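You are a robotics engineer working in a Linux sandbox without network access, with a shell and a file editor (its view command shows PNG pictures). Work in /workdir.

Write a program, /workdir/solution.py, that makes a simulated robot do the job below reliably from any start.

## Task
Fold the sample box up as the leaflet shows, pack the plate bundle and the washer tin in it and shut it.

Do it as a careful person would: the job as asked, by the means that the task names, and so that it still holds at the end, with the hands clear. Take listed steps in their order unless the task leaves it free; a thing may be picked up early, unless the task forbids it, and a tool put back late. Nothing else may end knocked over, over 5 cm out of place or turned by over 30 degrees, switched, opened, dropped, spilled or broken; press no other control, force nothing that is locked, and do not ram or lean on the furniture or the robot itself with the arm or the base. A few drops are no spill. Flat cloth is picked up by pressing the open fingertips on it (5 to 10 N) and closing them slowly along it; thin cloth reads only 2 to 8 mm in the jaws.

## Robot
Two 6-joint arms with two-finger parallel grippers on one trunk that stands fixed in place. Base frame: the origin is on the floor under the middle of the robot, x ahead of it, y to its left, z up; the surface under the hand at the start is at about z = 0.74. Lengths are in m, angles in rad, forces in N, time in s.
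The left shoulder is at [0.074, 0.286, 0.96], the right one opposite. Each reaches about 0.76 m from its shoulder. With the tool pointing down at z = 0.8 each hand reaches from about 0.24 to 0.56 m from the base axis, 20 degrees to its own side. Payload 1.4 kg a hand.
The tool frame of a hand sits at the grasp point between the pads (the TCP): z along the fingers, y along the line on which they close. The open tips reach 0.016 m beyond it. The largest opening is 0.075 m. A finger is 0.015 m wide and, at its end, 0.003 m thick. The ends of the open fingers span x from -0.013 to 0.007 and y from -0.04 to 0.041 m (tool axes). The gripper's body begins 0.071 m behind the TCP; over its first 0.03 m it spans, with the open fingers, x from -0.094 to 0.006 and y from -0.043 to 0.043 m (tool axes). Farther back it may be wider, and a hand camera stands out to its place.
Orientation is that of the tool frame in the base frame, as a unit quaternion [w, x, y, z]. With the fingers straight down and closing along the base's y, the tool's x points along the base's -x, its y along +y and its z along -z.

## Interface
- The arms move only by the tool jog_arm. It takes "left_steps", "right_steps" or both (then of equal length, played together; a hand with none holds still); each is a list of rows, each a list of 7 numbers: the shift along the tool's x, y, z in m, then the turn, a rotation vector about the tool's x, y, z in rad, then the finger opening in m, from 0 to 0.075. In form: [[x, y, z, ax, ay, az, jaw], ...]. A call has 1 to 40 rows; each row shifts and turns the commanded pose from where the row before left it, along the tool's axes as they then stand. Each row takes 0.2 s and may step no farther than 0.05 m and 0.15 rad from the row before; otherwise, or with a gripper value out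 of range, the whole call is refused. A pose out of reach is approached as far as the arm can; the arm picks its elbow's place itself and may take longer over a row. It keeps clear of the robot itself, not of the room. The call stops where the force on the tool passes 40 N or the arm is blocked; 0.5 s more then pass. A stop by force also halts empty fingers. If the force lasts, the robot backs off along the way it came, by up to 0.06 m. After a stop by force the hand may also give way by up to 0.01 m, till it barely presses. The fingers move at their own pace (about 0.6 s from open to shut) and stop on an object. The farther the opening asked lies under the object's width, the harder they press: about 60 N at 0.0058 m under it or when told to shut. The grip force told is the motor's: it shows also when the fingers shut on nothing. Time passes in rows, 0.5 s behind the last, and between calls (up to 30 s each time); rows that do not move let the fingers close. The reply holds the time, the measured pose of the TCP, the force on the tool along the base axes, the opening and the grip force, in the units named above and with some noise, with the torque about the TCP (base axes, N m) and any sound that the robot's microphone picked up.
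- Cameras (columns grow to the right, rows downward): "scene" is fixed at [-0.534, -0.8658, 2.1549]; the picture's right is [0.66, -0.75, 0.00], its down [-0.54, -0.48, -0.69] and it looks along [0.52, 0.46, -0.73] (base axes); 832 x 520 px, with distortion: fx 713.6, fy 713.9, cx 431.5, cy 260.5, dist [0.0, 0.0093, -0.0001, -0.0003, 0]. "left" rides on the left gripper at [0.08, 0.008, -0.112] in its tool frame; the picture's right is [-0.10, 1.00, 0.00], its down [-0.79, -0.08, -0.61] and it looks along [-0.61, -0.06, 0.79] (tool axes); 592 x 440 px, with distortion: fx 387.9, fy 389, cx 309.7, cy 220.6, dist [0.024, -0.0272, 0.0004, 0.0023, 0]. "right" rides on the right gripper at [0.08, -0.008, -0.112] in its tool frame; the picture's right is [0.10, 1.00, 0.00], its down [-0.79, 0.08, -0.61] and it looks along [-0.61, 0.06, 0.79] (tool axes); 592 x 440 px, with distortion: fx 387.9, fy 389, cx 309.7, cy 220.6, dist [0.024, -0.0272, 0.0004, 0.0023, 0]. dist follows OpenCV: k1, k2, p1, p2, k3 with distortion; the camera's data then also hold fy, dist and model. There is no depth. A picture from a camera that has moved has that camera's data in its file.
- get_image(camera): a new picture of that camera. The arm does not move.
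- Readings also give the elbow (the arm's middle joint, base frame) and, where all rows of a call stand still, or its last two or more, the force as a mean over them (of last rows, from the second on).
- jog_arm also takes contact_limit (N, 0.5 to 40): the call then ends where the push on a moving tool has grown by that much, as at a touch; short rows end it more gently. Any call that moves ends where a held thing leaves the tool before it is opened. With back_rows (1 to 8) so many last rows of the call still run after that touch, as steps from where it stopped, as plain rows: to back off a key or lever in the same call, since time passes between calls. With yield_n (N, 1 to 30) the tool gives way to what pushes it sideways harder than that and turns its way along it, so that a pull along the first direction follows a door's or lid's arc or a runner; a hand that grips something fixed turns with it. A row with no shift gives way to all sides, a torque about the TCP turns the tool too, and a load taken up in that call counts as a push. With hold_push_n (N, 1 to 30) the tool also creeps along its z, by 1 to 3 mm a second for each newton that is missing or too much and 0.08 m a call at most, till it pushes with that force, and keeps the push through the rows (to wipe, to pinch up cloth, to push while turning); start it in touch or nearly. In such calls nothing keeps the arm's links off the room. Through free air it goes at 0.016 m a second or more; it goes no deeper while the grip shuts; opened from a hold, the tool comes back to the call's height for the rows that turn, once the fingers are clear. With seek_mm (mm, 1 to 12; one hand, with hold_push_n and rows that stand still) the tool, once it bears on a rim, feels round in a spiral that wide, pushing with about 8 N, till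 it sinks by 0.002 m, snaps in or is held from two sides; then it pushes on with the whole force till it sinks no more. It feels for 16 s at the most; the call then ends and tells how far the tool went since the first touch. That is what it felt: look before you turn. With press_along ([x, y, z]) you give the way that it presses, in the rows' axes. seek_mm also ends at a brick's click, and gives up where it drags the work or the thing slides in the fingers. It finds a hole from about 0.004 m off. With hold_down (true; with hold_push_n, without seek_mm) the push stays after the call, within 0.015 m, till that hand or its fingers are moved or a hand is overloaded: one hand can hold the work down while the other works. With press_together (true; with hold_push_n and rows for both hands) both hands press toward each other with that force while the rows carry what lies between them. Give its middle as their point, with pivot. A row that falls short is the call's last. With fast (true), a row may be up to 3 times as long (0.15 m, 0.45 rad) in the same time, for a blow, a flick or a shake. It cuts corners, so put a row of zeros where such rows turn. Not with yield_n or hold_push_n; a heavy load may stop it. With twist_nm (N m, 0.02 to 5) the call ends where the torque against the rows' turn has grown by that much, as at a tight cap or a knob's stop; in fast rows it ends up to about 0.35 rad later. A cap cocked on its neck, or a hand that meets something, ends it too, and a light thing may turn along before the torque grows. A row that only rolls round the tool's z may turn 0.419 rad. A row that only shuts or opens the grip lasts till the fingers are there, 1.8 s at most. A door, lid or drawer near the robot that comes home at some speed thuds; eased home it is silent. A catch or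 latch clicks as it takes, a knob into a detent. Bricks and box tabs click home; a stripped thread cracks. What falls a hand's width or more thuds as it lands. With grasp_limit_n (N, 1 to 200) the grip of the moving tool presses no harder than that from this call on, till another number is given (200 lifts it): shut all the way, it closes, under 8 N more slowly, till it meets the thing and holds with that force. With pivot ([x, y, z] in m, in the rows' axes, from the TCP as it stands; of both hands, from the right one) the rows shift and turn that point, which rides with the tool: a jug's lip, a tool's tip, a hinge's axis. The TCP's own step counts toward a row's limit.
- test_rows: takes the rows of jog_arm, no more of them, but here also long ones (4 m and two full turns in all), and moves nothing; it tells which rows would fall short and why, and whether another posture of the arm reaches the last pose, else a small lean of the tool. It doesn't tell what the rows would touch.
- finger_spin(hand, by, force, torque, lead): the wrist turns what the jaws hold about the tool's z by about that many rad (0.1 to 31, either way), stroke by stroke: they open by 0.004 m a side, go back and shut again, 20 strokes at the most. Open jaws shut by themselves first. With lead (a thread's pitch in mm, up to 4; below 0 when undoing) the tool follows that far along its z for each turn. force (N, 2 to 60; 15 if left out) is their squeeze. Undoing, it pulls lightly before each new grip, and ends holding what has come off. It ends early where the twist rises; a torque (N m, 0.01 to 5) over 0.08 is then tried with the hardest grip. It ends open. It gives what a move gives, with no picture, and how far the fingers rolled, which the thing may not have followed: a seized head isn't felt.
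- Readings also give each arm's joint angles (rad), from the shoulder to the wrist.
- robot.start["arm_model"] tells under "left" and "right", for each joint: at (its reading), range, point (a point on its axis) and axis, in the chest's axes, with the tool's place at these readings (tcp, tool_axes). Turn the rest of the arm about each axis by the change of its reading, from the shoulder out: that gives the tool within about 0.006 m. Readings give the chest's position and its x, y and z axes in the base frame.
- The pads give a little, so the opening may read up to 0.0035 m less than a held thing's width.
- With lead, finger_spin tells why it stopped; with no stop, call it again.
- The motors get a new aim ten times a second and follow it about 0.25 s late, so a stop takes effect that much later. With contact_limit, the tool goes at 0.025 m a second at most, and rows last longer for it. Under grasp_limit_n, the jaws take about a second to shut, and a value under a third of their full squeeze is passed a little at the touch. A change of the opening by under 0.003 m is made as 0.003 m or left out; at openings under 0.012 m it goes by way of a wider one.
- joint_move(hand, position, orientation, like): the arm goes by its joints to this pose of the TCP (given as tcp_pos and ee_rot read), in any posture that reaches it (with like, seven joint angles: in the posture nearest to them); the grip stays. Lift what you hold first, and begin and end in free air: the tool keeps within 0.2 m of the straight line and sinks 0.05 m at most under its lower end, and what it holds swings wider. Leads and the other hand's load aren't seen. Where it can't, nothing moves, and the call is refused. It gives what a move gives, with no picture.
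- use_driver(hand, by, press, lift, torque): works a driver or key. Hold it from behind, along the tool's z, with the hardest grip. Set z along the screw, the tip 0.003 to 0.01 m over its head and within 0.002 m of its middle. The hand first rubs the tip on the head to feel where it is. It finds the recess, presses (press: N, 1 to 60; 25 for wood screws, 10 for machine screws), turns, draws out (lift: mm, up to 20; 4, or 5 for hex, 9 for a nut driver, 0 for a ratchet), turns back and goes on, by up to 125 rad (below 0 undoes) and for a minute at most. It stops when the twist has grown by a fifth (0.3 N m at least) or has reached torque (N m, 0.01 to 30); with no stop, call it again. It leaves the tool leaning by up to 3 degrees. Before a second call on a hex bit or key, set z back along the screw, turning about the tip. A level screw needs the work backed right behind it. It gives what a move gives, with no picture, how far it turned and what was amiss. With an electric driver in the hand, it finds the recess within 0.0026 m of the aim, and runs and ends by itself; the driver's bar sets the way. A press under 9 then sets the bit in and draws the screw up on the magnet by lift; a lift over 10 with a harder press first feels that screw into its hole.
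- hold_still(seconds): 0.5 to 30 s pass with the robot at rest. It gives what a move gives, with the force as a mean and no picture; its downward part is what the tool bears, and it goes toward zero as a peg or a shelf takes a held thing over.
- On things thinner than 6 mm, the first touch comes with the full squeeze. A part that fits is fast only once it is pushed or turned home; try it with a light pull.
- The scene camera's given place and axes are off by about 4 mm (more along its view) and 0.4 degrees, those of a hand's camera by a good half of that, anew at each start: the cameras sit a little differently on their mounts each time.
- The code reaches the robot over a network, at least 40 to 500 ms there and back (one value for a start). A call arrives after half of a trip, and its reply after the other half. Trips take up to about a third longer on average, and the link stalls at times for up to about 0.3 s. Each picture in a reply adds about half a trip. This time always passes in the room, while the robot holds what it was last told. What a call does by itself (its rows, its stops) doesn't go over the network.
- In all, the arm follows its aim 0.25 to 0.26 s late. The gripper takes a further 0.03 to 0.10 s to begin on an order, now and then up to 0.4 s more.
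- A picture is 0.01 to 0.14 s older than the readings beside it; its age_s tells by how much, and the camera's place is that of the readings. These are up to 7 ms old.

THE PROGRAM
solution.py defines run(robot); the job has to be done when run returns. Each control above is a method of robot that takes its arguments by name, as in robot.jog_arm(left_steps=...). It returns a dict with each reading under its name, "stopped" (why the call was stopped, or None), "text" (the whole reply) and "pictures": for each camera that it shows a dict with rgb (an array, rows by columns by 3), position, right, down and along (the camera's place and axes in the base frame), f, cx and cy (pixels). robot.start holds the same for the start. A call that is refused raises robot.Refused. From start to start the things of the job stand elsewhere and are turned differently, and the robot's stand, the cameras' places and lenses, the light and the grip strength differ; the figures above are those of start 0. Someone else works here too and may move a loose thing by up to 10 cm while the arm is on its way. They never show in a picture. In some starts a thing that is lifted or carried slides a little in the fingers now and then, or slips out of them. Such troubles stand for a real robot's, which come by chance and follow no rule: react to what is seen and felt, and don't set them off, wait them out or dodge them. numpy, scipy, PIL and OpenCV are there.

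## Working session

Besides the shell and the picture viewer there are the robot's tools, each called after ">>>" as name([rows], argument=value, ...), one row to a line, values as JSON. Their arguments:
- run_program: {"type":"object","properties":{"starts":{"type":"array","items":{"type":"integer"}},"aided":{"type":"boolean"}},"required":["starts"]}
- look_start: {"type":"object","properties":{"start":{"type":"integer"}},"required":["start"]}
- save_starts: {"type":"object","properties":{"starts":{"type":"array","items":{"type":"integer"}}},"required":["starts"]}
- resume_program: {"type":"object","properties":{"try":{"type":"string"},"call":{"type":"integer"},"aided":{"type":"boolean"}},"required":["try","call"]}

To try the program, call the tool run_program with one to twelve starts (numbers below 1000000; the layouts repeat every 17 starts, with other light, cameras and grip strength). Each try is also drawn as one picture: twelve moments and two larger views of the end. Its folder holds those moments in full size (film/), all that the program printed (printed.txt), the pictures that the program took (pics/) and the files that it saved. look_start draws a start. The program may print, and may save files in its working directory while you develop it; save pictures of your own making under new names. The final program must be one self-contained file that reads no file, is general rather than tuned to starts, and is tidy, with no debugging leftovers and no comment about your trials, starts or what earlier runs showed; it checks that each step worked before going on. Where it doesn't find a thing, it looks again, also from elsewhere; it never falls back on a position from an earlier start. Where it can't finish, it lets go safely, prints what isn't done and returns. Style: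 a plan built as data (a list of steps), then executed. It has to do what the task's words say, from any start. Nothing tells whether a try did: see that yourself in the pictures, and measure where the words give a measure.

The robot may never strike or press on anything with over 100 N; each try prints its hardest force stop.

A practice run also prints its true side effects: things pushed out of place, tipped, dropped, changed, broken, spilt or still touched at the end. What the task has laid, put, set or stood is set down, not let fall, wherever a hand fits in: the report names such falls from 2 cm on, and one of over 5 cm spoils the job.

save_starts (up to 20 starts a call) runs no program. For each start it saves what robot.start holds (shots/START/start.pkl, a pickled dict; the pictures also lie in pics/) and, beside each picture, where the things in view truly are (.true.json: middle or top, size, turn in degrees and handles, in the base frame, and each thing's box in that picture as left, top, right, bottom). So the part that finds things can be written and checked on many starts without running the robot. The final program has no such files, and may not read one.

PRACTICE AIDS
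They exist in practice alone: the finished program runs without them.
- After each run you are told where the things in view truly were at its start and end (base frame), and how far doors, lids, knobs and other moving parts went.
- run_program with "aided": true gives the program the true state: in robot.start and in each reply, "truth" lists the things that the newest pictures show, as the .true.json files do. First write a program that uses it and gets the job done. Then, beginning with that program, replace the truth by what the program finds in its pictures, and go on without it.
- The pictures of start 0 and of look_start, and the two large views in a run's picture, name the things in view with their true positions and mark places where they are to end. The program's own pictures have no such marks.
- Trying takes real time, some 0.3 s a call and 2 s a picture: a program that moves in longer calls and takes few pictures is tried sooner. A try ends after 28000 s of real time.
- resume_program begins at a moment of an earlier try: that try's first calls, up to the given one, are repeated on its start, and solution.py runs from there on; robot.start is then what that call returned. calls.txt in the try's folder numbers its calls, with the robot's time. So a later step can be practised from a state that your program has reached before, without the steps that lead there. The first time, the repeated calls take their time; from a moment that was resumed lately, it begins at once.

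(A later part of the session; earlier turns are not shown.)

```bash
cd /workdir; ls; ls dev dev/old; wc -l dev/*.py; cat dev/mk.sh
```

```text
dev
geo.py
kin_probe.py
pics
runs
shots
show.py
solution.py
start0
v
dev:
a7.pkl
a7.py
a7b.py
base.py
blank.py
body.py
camlib.py
e1.py
e2.py
e3.py
e4.py
e5.py
e6.py
e7.py
fitk.py
kin.py
lg.py
mk.sh
mont.py
old
ov.py
s1.py

dev/old:
base.py
blank.py
body.py
kin.py
   22 dev/a7.py
   41 dev/a7b.py
   59 dev/base.py
   88 dev/blank.py
   52 dev/body.py
   10 dev/camlib.py
   17 dev/e1.py
   15 dev/e2.py
   20 dev/e3.py
   17 dev/e4.py
   31 dev/e5.py
   26 dev/e6.py
   26 dev/e7.py
   16 dev/fitk.py
  124 dev/kin.py
   10 dev/lg.py
   13 dev/mont.py
   17 dev/ov.py
   25 dev/s1.py
  629 total
#!/bin/bash
cd /workdir/dev; cat "$@" > ../solution.py
```

```bash
cd /workdir/dev; cat kin.py body.py
```

```text
import cv2
import numpy as np
from scipy.ndimage import map_coordinates
from scipy.spatial.transform import Rotation

X, Y, Z = np.eye(3)
TABLE = 0.74


# ---------------------------------------------------------------- poses

def unit(v):
    v = np.asarray(v, float)
    return v / (np.linalg.norm(v, axis=-1, keepdims=True) + 1e-12)


def rot(v):
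    """Rotation matrices of rotation vectors."""
    v = np.asarray(v, float)
    a = np.linalg.norm(v, axis=-1)[..., None, None] + 1e-12
    K = np.zeros(v.shape[:-1] + (3, 3))
    K[..., 2, 1], K[..., 0, 2], K[..., 1, 0] = v[..., 0], v[..., 1], v[..., 2]
    K = (K - np.swapaxes(K, -1, -2)) / a
    return np.eye(3) + np.sin(a) * K + (1 - np.cos(a)) * K @ K


def rotvec(R):
    return Rotation.from_matrix(R).as_rotvec()


def pose(R=np.eye(3), p=np.zeros(3)):
    R, p = np.asarray(R, float), np.asarray(p, float)
    T = np.zeros(np.broadcast_shapes(R.shape[:-2], p.shape[:-1]) + (4, 4))
    T[..., :3, :3], T[..., :3, 3], T[..., 3, 3] = R, p, 1
    return T


def inv(T):
    R = np.swapaxes(T[..., :3, :3], -1, -2)
    return pose(R, -(R @ T[..., :3, 3:])[..., 0])


def apply(T, P):
    """Points P (n x 3, or one) carried by the pose or poses T."""
    P = np.asarray(P, float)
    out = np.atleast_2d(P) @ np.swapaxes(T[..., :3, :3], -1, -2) + T[..., None, :3, 3]
    return out[..., 0, :] if P.ndim == 1 else out


def twist(v, centre):
    """A shift v[:3] with a turn v[3:] about a centre."""
    R = rot(v[..., 3:])
    return pose(R, centre - R @ centre + v[..., :3])


def frame(z, x_hint):
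    z = unit(z)
    x = unit(x_hint - z * (x_hint * z).sum(-1, keepdims=True))
    return np.stack([x, np.cross(z, x), z], -1)


# ---------------------------------------------------------------- the arms' kinematics

SIDE = {'left': 1.0, 'right': -1.0}
OTHER = {'left': 'right', 'right': 'left'}
LIMITS = np.array([[-2.58, 2.58], [-1.536, 2.059], [0.035, 3.054], [-1.536, 1.536], [-1.536, 1.536], [-2.059, 2.059]])
STIFFNESS = np.array([80., 80., 80., 10., 10., 10.])
DEAD_BAND = np.array([0.002, 0.007, 0.005, 0.005, 0.004, 0.003])
AXES = np.array([Z, Y, Y, Y, Z, X])
LINKS = np.array([[0.02, 0, 0], [0, 0, 0.264], [0.245, 0, 0.06], [0.074, 0, 0], [0, 0, 0]])
FLANGE = pose([[0, 0, 1], [0, 1, 0], [-1, 0, 0]], [0.1663, 0, -0.044])
TIP = 0.016


def shoulder(hand):
    return np.array([0.06, 0.3 * SIDE[hand], 0.96])


def joints_of(hand, reading):
    q, s = reading[hand + '_joint angles'], SIDE[hand]
    return np.array([-s * q[0], q[1], q[3], q[4], s * (q[5] - np.pi / 2), -s * q[6]])


def chain(hand, q):
    """The frames of the six joints and of the tool."""
    q = np.asarray(q) - [0, 0, np.pi / 2, 0, 0, 0]
    frames = [pose(rot(q[..., :1] * Z), shoulder(hand))]
    for j in range(1, 6):
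        frames.append(frames[-1] @ pose(rot(q[..., j:j + 1] * AXES[j]), LINKS[j - 1]))
    return frames + [frames[-1] @ FLANGE]


def fk(hand, q):
    return chain(hand, q)[-1]


def ik(hand, T):
    """Joint angles for tool poses, and the margin to the nearest limit (below 0: out of reach)."""
    F = T @ inv(FLANGE)
    W = F[..., :3, 3] - shoulder(hand)
    yaw = np.arctan2(W[..., 1], W[..., 0])
    M = rot(-yaw[..., None] * Z) @ F[..., :3, :3]
    pitch = (np.arctan2(-M[..., 2, 0], M[..., 0, 0]) + 1) % (2 * np.pi) - 1
    r = np.hypot(W[..., 0], W[..., 1]) - 0.02 - 0.074 * np.cos(pitch)
    h = W[..., 2] + 0.074 * np.sin(pitch)
    a, b, d = 0.264, np.hypot(0.245, 0.06), np.hypot(r, h)
    bend = np.arccos(np.clip((d * d - a * a - b * b) / (2 * a * b), -1, 1))
    lift = np.arctan2(r, h) - np.arctan2(b * np.sin(bend), a + b * np.cos(bend))
    elbow = bend + np.arctan2(0.06, 0.245)
    q = np.stack([yaw, lift, elbow, pitch - lift - elbow + np.pi / 2, np.arcsin(np.clip(M[..., 1, 0], -1, 1)),
                  np.arctan2(-M[..., 1, 2], M[..., 1, 1])], -1)
    return q, np.minimum(np.minimum(q - LIMITS[:, 0], LIMITS[:, 1] - q).min(-1), (a + b - d) * 10)


def torques(frames, point, force):
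    """The joint torques with which a point of the hand exerts a force."""
    return np.stack([(np.cross(F[..., :3, :3] @ a, point - F[..., :3, 3]) * force).sum(-1) for F, a in zip(frames, AXES)], -1)


def weight_torques(frames):
    total = 0
    for link, mass, centre in ((1, 1.5, [0, 0, 0.13]), (2, 1.0, [0.12, 0, 0.055]), (3, 0.5, [0.06, 0, 0.05]), (6, 1.0, [-0.04, 0, -0.12])):
        total = total + torques(frames, apply(frames[link], centre), 9.81 * mass * Z) * (np.arange(6) <= link)
    return total


# ---------------------------------------------------------------- the robot's shape, as balls (x, y, z, radius)

def row_of_balls(a, b, r0, r1, n):
    return np.linspace(np.r_[a, r0], np.r_[b, r1], n)


UPPER_ARM = row_of_balls([0, 0, 0.09], [0, 0, 0.264], 0.042, 0.042, 5)
FOREARM = np.vstack([row_of_balls([0, 0, 0.01], [0.05, 0, 0.06], 0.045, 0.04, 3),
                     row_of_balls([0.09, 0, 0.06], [0.245, 0, 0.06], 0.033, 0.038, 6)])
WRIST = np.array([[0.025, 0, 0.04, 0.035], [0.074, 0, 0.055, 0.036], [0.074, 0, 0.075, 0.036]])
PALM = np.vstack([row_of_balls([-0.044, 0, -0.185], [-0.044, 0, -0.115], 0.034, 0.034, 4),
                  row_of_balls([0.005, 0, -0.124], [0.065, 0, -0.122], 0.009, 0.009, 5), [[0.088, 0, -0.122, 0.018]]]
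                 + [row_of_balls([-0.082, y, -0.085], [-0.006, y, -0.085], 0.016, 0.016, 4) for y in (-0.03, 0, 0.03)])
FINGER = np.vstack([row_of_balls([0.003, 0.002, 0.013], [0.0, 0.008, -0.064], 0.003, 0.009, 9),
                    row_of_balls([-0.004, 0.002, 0.013], [-0.036, 0.005, -0.032], 0.003, 0.006, 7),
                    row_of_balls([-0.048, 0.007, -0.046], [-0.086, 0.008, -0.062], 0.007, 0.009, 4), [[-0.025, 0.007, -0.055, 0.01]]])


def placed(T, balls):
    P = apply(T, balls[:, :3])
    return np.concatenate([P, np.broadcast_to(balls[:, 3:], P.shape[:-1] + (1,))], -1)


def hand_balls(jaw):
    finger = FINGER + [0, jaw / 2, 0, 0]
    return np.vstack([finger, finger * [1, -1, 1, 1], PALM])


def arm_balls(hand, q, jaw):
    F = chain(hand, q)
    return np.concatenate([placed(F[6], hand_balls(jaw)), placed(F[3], WRIST), placed(F[2], FOREARM), placed(F[1], UPPER_ARM)], -2)


def ball_gap(A, B):
    """The least distance between two sets of balls."""
    a, b = A[..., :3], B[..., :3]
    d = (a * a).sum(-1)[..., None] + (b * b).sum(-1)[..., None, :] - 2 * a @ np.swapaxes(b, -1, -2)
    return (np.sqrt(np.maximum(d, 0)) - A[..., 3:] - B[..., None, :, 3]).min((-1, -2))


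def block_gaps(balls, T, half):
    """The distance of each ball from a block with this pose and these half sizes."""
    d = np.abs((balls[..., :3] - T[:3, 3]) @ T[:3, :3]) - half
    return np.linalg.norm(np.maximum(d, 0), axis=-1) + np.minimum(d.max(-1), 0) - balls[..., 3]


def trunk_gap(balls):
    shelf = block_gaps(balls, pose(p=[0, 0, 0.865]), [0.16, 0.45, 0.028]).min(-1)
    mast = (np.hypot(balls[..., 0] + 0.02, balls[..., 1]) - np.where(balls[..., 2] < 0.86, 0.13, 0.06) - balls[..., 3]).min(-1)
    return np.minimum(shelf, mast)
```

```bash
cd /workdir/dev; cat base.py blank.py camlib.py
```

```text
def frame(z, xhint):
    z = unit(z); x = unit(np.asarray(xhint, float) - z * np.dot(xhint, z))
    return np.column_stack([x, np.cross(z, x), z])

class Bot:
    def __init__(s, robot):
        s.r = robot; s.log = []; s.quiet = False; s.last = robot.start
        s.cmd = {h: s.meas(h) for h in SIDE}
        s.jaw = {h: min(0.075, s.last[h + '_grip_width']) for h in SIDE}
    def meas(s, h):
        return pose(quat_R(s.last[h + '_ee_rot']), s.last[h + '_tcp_pos'])
    def rows(s, h, way, step, turn):
        out = []; T = s.cmd[h]; j0 = s.jaw[h]
        for w in way:
            G, j = w[0], (j0 if w[1] is None else w[1])
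            rv = rotvec(T[:3, :3].T @ G[:3, :3])
            n = w[2] if len(w) > 2 else max(1, int(np.ceil(max(np.linalg.norm(G[:3, 3] - T[:3, 3]) / step, np.linalg.norm(rv) / turn))))
            A = T
            for i in range(1, n + 1):
                B = pose(T[:3, :3] @ rot(rv * i / n), T[:3, 3] + (G[:3, 3] - T[:3, 3]) * i / n)
                out.append([*(A[:3, :3].T @ (B[:3, 3] - A[:3, 3])), *(rv / n), j0 + (j - j0) * i / n]); A = B
            T = G; j0 = j
        return [[float(v) for v in r] for r in out], T, j0
    def go(s, left=None, right=None, step=0.03, turn=0.12, **kw):
        rows = {}
        for h, way in (('left', left), ('right', right)):
            if way is not None:
                rows[h], s.cmd[h], s.jaw[h] = s.rows(h, way, step, turn)
        n = max(len(r) for r in rows.values())
        for h in rows: rows[h] += [[0.] * 6 + [s.jaw[h]]] * (n - len(rows[h]))
        for i in range(0, n, 40):
            s.last = s.r.jog_arm(**{h + '_steps': r[i:i + 40] for h, r in rows.items()}, **kw)
            for l in s.last['text'].split('\n'):
                if not l.startswith(('left_', 'right_', 'chest', 'time')) and 'joints allow' not in l: print('!!', l)
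            if 'out of reach' in s.last['text']: raise SystemExit
            if s.last['stopped']: print('STOP', s.last['stopped']); break
        s.log.append(({h: s.cmd[h].copy() for h in SIDE}, {k: v for k, v in s.last.items() if k != 'pictures'}))
        import pickle; pickle.dump(s.log, open('log.pkl', 'wb'))
        for h in ([] if s.quiet else rows):
            M = s.meas(h)
            tp = (M @ [0, 0, 0.016, 1])[:3]; tc = (s.cmd[h] @ [0, 0, 0.016, 1])[:3]
            print('%.0f' % s.last['time'], h[0], 'tip %.1f %.1f %.1f' % tuple(tp * 1000), 'err %.1f %.1f %.1f' % tuple((tp - tc) * 1000), 'F %.1f %.1f %.1f' % tuple(s.last[h + '_contact_force']), 'w %.1f' % (s.last[h + '_grip_width'] * 1000), '' if ik(h, s.cmd[h])[1] > 0.05 else 'IK!')
        return s.last
    def joints(s, r=None):
        t = (r or s.last).get('truth') or []
        if isinstance(t, dict): t = t['things']
        print('   ', {x['name'][11:]: x['now'] for x in t if abs(x.get('now', 0)) > 0.5 and x['name'].startswith('sample')}, [(x['centre'], x['yaw'], x['tilt']) for x in t if x['name'] == 'sample box'])

def tip(R, p, y=0.0):
    return pose(R, np.asarray(p, float) - R @ [0, y, 0.016])
def truth(r, name):
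    t = r.get('truth') or []
    if isinstance(t, dict): t = t['things']
    return next((x for x in t if x['name'] == name), None)
def boxT(r):
    x = truth(r, 'sample box')
    return pose(rot(Z * np.radians(x['yaw'])), [x['centre'][0], x['centre'][1], 0.74])
def at(T, x, y, z):
    return (T @ [x / 1000, y / 1000, z / 1000, 1])[:3]
import cv2
from scipy.ndimage import map_coordinates

CARD = 0.003
WING = [(82.2, 143.5), (90, 145), (98, 150.5), (108, 159), (116, 170), (129.5, 194), (129.5, 265), (82.2, 282.5)]
HALF = [(0, -198.2), (31, -198.2), (33.5, -201.5), (62.5, -201.5), (65, -198.2), (81.3, -198.2), (84.6, -140), (87, -138.3),
        (131, -138.3), (140.3, -119.5), (140.3, -78.2), (141.8, -78.2), (141.8, 78.2), (140.3, 78.2), (140.3, 119.5), (131, 138.3),
        (83.3, 138.3), (83.3, 143.5)] + WING[1:-1] + [(83.3, 282.2), (83.3, 290.5), (77.3, 290.5), (66, 336), (0, 336)]
OUTLINE = np.array(HALF[1:-1] + [(-x, y) for x, y in HALF[-2:0:-1]]) / 1000

def project(cam, P):
    P = np.asarray(P, float) - cam['position']
    z = P @ cam['along']; zs = np.maximum(z, 1e-3)
    x, y = np.clip(P @ cam['right'] / zs, -1.3, 1.3), np.clip(P @ cam['down'] / zs, -1.3, 1.3)
    k1, k2, p1, p2, k3 = cam.get('dist', np.zeros(5))
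    r = x * x + y * y; g = 1 + r * (k1 + r * (k2 + r * k3))
    return np.stack([cam['f'] * (x * g + 2 * p1 * x * y + p2 * (r + 2 * x * x)) + cam['cx'],
                     cam.get('fy', cam['f']) * (y * g + p1 * (r + 2 * y * y) + 2 * p2 * x * y) + cam['cy']], -1)

def apply(T, P):
    return np.asarray(P, float) @ T[:3, :3].T + T[:3, 3]

def edge_points(poly, step):
    P, N, I = [], [], []
    for i, (a, b) in enumerate(zip(poly, np.roll(poly, -1, 0))):
        L = np.linalg.norm(b - a); n = int(L / step)
        if L < 0.007: continue
        d = (b - a) / L
        for t in np.linspace(0.002, L - 0.002, max(n, 2)):
            P.append(a + d * t); N.append([d[1], -d[0]]); I.append(i)
    return np.array(P), np.array(N), np.array(I)

def flat_marks():
    P, N, I = edge_points(OUTLINE, 0.004)
    return np.column_stack([P, np.full(len(P), CARD)]), np.column_stack([N, np.zeros(len(N))]), I

def find_edges(img, uv, nv, reach, free):
    s = np.arange(-reach - 2, reach + 2.01, 0.5)
    pts = uv[:, None] + nv[:, None] * s[None, :, None]
    prof = map_coordinates(img, [pts[..., 1], pts[..., 0]], order=1, mode='nearest')
    ok = map_coordinates(free, [pts[..., 1], pts[..., 0]], order=0, mode='constant', cval=0) > 0
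    g = (prof[:, :-4] - prof[:, 4:]) * (ok[:, :-4] & ok[:, 4:]); s = s[2:-2]
    k = np.clip(g.argmax(1), 1, len(s) - 2); i = np.arange(len(k))
    a, b, c = g[i, k - 1], g[i, k], g[i, k + 1]
    off = s[k] + 0.25 * np.clip((a - c) / np.minimum(a - 2 * b + c, -1e-6), -2, 2)
    return off, b * ok[i, k + 2] * ok[:, len(ok[0]) // 2] * (np.abs(s[k]) < reach - 0.4)

def free_mask(cam, hand=None, jaw=0.0):
    h, w = cam['rgb'].shape[:2]
    free = np.ones((h, w), np.uint8)
    if hand:
        T = cam['tool']
        for s in (-1, 1):
            y = s * jaw / 2
            P = [[x, y + s * t, z] for x, t, z in ((0.008, -0.001, 0.017), (0.008, 0.004, 0.017), (-0.01, -0.001, 0.017), (-0.01, 0.004, 0.017), (0.008, 0.019, -0.071),
                                                   (0.008, -0.001, -0.071), (-0.09, -0.001, -0.062), (-0.09, 0.017, -0.062), (0.008, 0.016, -0.045))]
            cv2.fillConvexPoly(free, cv2.convexHull(project(cam, apply(T, P)).astype(np.int32)), 0)
        P = [[x, y, z] for x in (0.008, -0.09) for y in (-0.056, 0.056) for z in (-0.069, -0.09)]
        cv2.fillConvexPoly(free, cv2.convexHull(project(cam, apply(T, P)).astype(np.int32)), 0)
        free = cv2.erode(free, np.ones((9, 9), np.uint8))
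    free[:2] = free[-2:] = 0; free[:, :2] = free[:, -2:] = 0
    return free

def twist(v, c):
    R = rot(v[3:])
    return pose(R, c - R @ c + v[:3])

def fit_flat(cam, T, free, reaches=(30, 20, 12, 8, 5, 3, 3)):
    P, N, I = flat_marks()
    img = cv2.GaussianBlur(cam['rgb'][:, :, 2].astype(np.float32), (0, 0), 0.8)
    c = np.asarray(cam['position']); T0 = T; tot = np.zeros(6)
    for reach in reaches:
        W = apply(T, P); uv = project(cam, W)
        tv = project(cam, apply(T, P + 0.001 * np.cross(N, Z))) - uv
        nv = np.column_stack([tv[:, 1], -tv[:, 0]]); nv /= np.linalg.norm(nv, axis=1)[:, None] + 1e-9
        nv *= np.sign(((project(cam, apply(T, P + 0.001 * N)) - uv) * nv).sum(1))[:, None]
        off, g = find_edges(img, uv, nv, reach, free)
        use = (g > 15) & ((W - c) @ cam['along'] > 0.03)
        if use.sum() < 15: return None
        J = np.column_stack([((project(cam, apply(twist(e * 1e-5, c), W[use])) - uv[use]) * nv[use]).sum(1) / 1e-5 for e in np.eye(6)])
        r = off[use]; d = np.zeros(6); prior = np.diag(1 / np.array([.02] * 3 + [.08] * 3) ** 2)
        for s in (reach, reach / 2, reach / 3, max(reach / 5, 0.7)):
            w = 1 / (1 + ((r - J @ d) / s) ** 2) ** 2 / max(1, reach / 4) ** 2
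            H = J.T @ (w[:, None] * J)
            d = np.linalg.solve(H + prior, J.T @ (w * r) - prior @ tot)
        tot += d; T = twist(d, c) @ T
    res = r - J @ d
    return dict(T=T, H=H, n=int((np.abs(res) < 1.5).sum()), rms=float(np.sqrt(np.median(res ** 2))), uv=uv[use] + nv[use] * r[:, None], res=res, I=I[use], idx=np.nonzero(use)[0])
import json,cv2,numpy as np
def loadpic(p):
    d=json.load(open(p[:-4]+'.json'))
    d={k:(np.array(v) if isinstance(v,list) else v) for k,v in d.items()}
    d['rgb']=cv2.imread(p)[:,:,::-1].copy(); return d
def proj(c,P):
    P=np.asarray(P,float)-c['position']
    x=P@c['right'];y=P@c['down'];z=P@c['along'];x=x/z;y=y/z
    k1,k2,p1,p2,k3=c['dist'];r=x*x+y*y;g=1+k1*r+k2*r*r+k3*r**3
    return np.stack([c['f']*(x*g+2*p1*x*y+p2*(r+2*x*x))+c['cx'],c['fy']*(y*g+p1*(r+2*y*y)+2*p2*x*y)+c['cy']],-1)
```

View /workdir/start0/pics/000_scene.png

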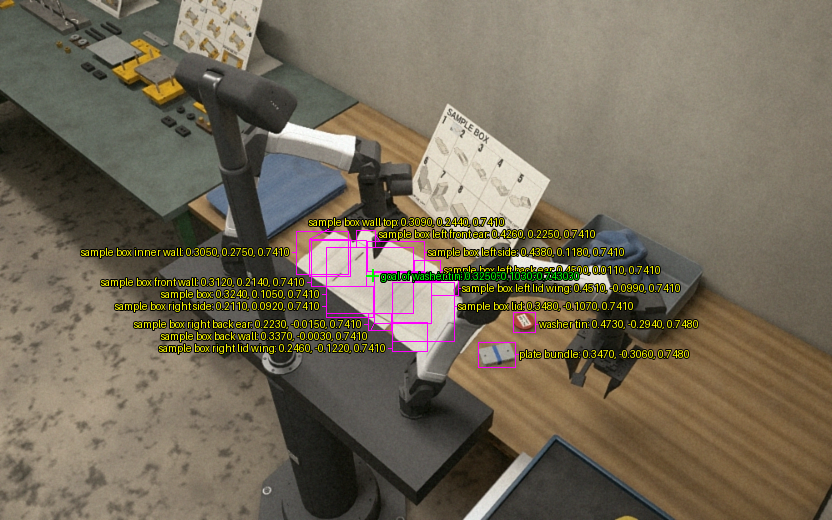

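```bash
cd /workdir; ls v pics runs runs/012_start11 shots/1 shots/1/pics; cat dev/e7.py dev/a7b.py; cat shots/1/pics/*scene.true.json | head -c 6000
```

```text
pics:

runs:
002_start11
003_start11
004_start11
005_start11
006_start12
007_start12
008_start12
009_start9
010_start9
011_start9
012_start11
012_start12

runs/012_start11:
calls.txt
film
film.png
log.pkl
pics
printed.txt
solution.py
views.pkl

shots/1:
pics
start.pkl

shots/1/pics:
000_left.json
000_left.png
000_left.true.json
000_right.json
000_right.png
000_right.true.json
000_scene.json
000_scene.png
000_scene.true.json

v:
leaf.png
m.png
rect.png
scenes0.png
scenes1.png
scenes2.png
import pickle
def run(robot):
    b = Bot(robot); b.quiet = True
    B = boxT(robot.start); rng = np.random.default_rng(1); out = []
    park = {h: tip(frame(-Z, -X + 0.6 * SIDE[h] * Y * -1), [0.28, 0.50 * SIDE[h], 0.98]) for h in SIDE}
    b.go(left=[(park['left'], 0.0)], right=[(park['right'], 0.0)])
    for h in SIDE:
        n = 0
        while n < 22:
            R = frame([rng.uniform(-.5, .5), rng.uniform(-.8, .8), -1], rot(Z * rng.uniform(-2.2, 2.2)) @ -X)
            aim = at(B, rng.uniform(-40, 40), rng.uniform(-100, 250), 0)
            T = pose(R, [0, 0, 0]); view = R @ unit([-0.45, 0, 0.9]); hgt = rng.uniform(0.22, 0.36)
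            if view[2] > -0.7: continue
            T[:3, 3] = aim + view * hgt / view[2] - R @ [0.08, 0, -0.112]
            rows, _, _ = b.rows(h, [(T, 0.0)], 0.03, 0.12); A = b.cmd[h]; ok = True
            for r in rows:
                A = A @ pose(rot(r[3:6]), r[:3]); q, m = ik(h, A); Bl = arm_balls(h, q, 0.0)
                if m < 0.1 or shelf_gap(Bl) < 0.02 or (Bl[:, 2] - Bl[:, 3]).min() < 0.79 or (Bl[:, 0] + Bl[:, 3] - (Bl[:, 2] - 0.74) * 0.5).max() > B[0, 3] + 0.15: ok = False; break
            if not ok: continue
            n += 1
            b.go(**{h: [(T, 0.0)]})
            r = robot.get_image(camera=h)
            out.append((h, {k: v for k, v in b.last.items() if k != 'truth'}, r['pictures'][h]))
        b.go(**{h: [(park[h], 0.0)]})
    print([k for k in r if k != 'truth'])
    pickle.dump((B, out), open('views.pkl', 'wb'))
import pickle,sys
for f in('kin','body','blank','base'): exec(open(f+'.py').read())
from scipy.optimize import least_squares
np.set_printoptions(precision=2,suppress=True,linewidth=200)
A=pickle.load(open('a7.pkl','rb'))
def grav(h,q):
    T,F=fk(h,q,True)
    ms=[(1.47,apply(F[0],[0,0,.13])),(0.98,apply(F[1],[.12,0,.055])),(0.47,apply(F[2],[.06,0,.05])),(0.4,apply(F[3],[.02,0,0])),(0.6,apply(T,[-.04,0,-.1]))]
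    t=np.zeros(6)
    for k,(m,p) in enumerate(ms):
        J=jacobian(h,q,p)[:3];t[:k+2]+=(J.T@[0,0,-9.81*m])[:k+2]
    return t
def model(h,q,dirn,p,use):
    d=p[:6].copy();g=grav(h,q)
    if 'g' in use: d+=p[12:18]*g
    if 'b' in use: d+=p[18:24]*np.where(np.abs(g)>0.05,np.sign(g),dirn)
    if 'm' in use: d+=p[18:24]*dirn
    if 's' in use: d+=p[24:30]*q
    T=fk(h,q+d)
    if 'c' in use: T=T@pose(rot(p[9:12]),p[6:9])
    if 'r' in use: T=twist(p[30:36],np.array([.06,.3*SIDE[h],.92]))@T
    return T
for run,(B,R) in A.items():
  data=[];prev={}
  for h,T,Tt,f,cam in R:
    q=ik(h,T)[0];dirn=np.sign(q-prev.get(h,q));prev[h]=q
    c=np.array(cam['position']);L=np.linalg.cholesky(np.linalg.inv(np.linalg.inv(f['H'])*1.0+np.diag([.0005]*3+[.002]*3)**2)).T
    data.append((h,q,dirn,T,f['T'],c,L,Tt))
  for use in('','c','cg','cgb','cgm','cgs','cgr','cgbsr'):
    def res(x,raw=False):
        Bx=twist(np.array([x[0],x[1],0,0,0,x[2]]),B[:3,3])@B;out=[]
        for h,q,dirn,T,S,c,L,Tt in data:
            p=x[3:39] if h=='left' else x[39:]
            M=model(h,q,dirn,p,use);P=T@np.linalg.inv(M)@Bx
            D=P@np.linalg.inv(S);v=np.r_[apply(D,c)-c,rotvec(D[:3,:3])]
            out.append(np.r_[apply(D,T[:3,3])-T[:3,3],v[3:]] if raw else L@v)
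        return np.array(out) if raw else np.r_[np.ravel(out),x[3:]/0.1,x[:3]/[.0005,.0005,.005]]
    s=least_squares(res,np.zeros(75),max_nfev=6);r=res(s.x,True)
    print(run,use,'cost %.0f'%s.cost,'mm',r[:,:3].std(0)*1000,'deg',np.degrees(r[:,3:].std(0)))
    if use in('cgb',):
        for p in(s.x[3:39],s.x[39:]): print('   off',np.degrees(p[:6]),'cam',p[6:9]*1000,np.degrees(p[9:12]),'g',np.degrees(p[12:18]),'b',np.degrees(p[18:24]))
{"time_s": 0.0, "things": [{"name": "sample box", "centre": [0.411, 0.174, 0.741], "size": [0.173, 0.163, 0.003], "yaw": 177.0, "tilt": 0, "foot_top_z": [0.74, 0.743], "box": [254, 291, 404, 404]}, {"name": "plate bundle", "centre": [0.301, -0.339, 0.748], "size": [0.08, 0.047, 0.016], "yaw": 134.0, "tilt": 0, "foot_top_z": [0.74, 0.756]}, {"name": "sample box inside", "top": [0.411, 0.172, 0.743], "size": [0.146, 0.126], "yaw": 177.0}, {"name": "washer tin", "centre": [0.417, -0.276, 0.748], "size": [0.054, 0.054, 0.016], "yaw": -96.0, "tilt": 0, "foot_top_z": [0.74, 0.756]}, {"name": "sample box right back ear", "centre": [0.292, 0.072, 0.741], "handles": [[0.295, 0.049, 0.741]], "moves": "turns", "axis": [-1.0, 0.05, 0.0], "pivot": [0.292, 0.101, 0.741], "now": 0.0, "shut_open": [90.0, 0.0], "box": [404, 306, 442, 341]}, {"name": "sample box right side", "centre": [0.297, 0.179, 0.741], "moves": "turns", "axis": [0.05, 1.0, 0.0], "pivot": [0.324, 0.178, 0.741], "now": -0.0, "shut_open": [90.0, 0.0], "box": [347, 329, 432, 420]}, {"name": "sample box back wall", "centre": [0.406, 0.065, 0.741], "moves": "turns", "axis": [-1.0, 0.05, 0.0], "pivot": [0.407, 0.093, 0.741], "now": -0.0, "shut_open": [90.0, 0.0], "box": [318, 271, 420, 328]}, {"name": "sample box right lid wing", "centre": [0.298, -0.038, 0.741], "handles": [[0.279, -0.05, 0.741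]], "moves": "turns", "axis": [0.05, 1.0, 0.0], "pivot": [0.319, -0.035, 0.741], "now": 0.0, "shut_open": [90.0, 0.0], "box": [420, 254, 464, 305]}, {"name": "sample box lid", "centre": [0.401, -0.039, 0.741], "moves": "turns", "axis": [-1.0, 0.05, 0.0], "pivot": [0.404, 0.038, 0.741], "now": 0.0, "shut_open": [90.0, 0.0], "box": [339, 225, 457, 305]}, {"name": "sample box right front ear", "centre": [0.302, 0.287, 0.741], "handles": [[0.307, 0.309, 0.741]], "moves": "turns", "axis": [1.0, -0.05, 0.0], "pivot": [0.3, 0.257, 0.741], "now": -0.0, "shut_open": [90.0, 0.0], "box": [325, 403, 377, 450]}, {"name": "sample box front wall", "centre": [0.416, 0.283, 0.741], "moves": "turns", "axis": [1.0, -0.05, 0.0], "pivot": [0.414, 0.256, 0.741], "now": -0.0, "shut_open": [90.0, 0.0], "box": [228, 358, 346, 436]}, {"name": "sample box left back ear", "centre": [0.52, 0.062, 0.741], "handles": [[0.508, 0.039, 0.741]], "moves": "turns", "axis": [-1.0, 0.05, 0.0], "pivot": [0.522, 0.091, 0.741], "now": 0.0, "shut_open": [90.0, 0.0], "box": [293, 263, 336, 291]}, {"name": "sample box left side", "centre": [0.525, 0.169, 0.741], "moves": "turns", "axis": [-0.05, -1.0, 0.0], "pivot": [0.497, 0.17, 0.741], "now": -0.0, "shut_open": [90.0, 0.0], "box": [229, 281, 316, 356]}, {"name": "sample box wall top", "centre": [0.417, 0.314, 0.741], "moves": "turns", "axis": [1.0, -0.05, 0.0], "pivot": [0.417, 0.311, 0.741], "now": -0.0, "shut_open": [90.0, 0.0], "box": [228, 385, 322, 437]}, {"name": "sample box left lid wing", "centre": [0.504, -0.047, 0.741], "handles": [[0.521, -0.061, 0.741]], "moves": "turns", "axis": [-0.05, -1.0, 0.0], "pivot": [0.483, -0.043, 0.741], "now": 0.0, "shut_open": [90.0, 0.0], "box": [334, 234, 364, 271]}, {"name": "sample box lid flap", "centre": [0.396, -0.138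, 0.741], "handles": [[0.396, -0.154, 0.741]], "moves": "turns", "axis": [-1.0, 0.05, 0.0], "pivot": [0.397, -0.115, 0.741], "now": 0.0, "shut_open": [90.0, 0.0], "box": [386, 217, 457, 250]}]}
```

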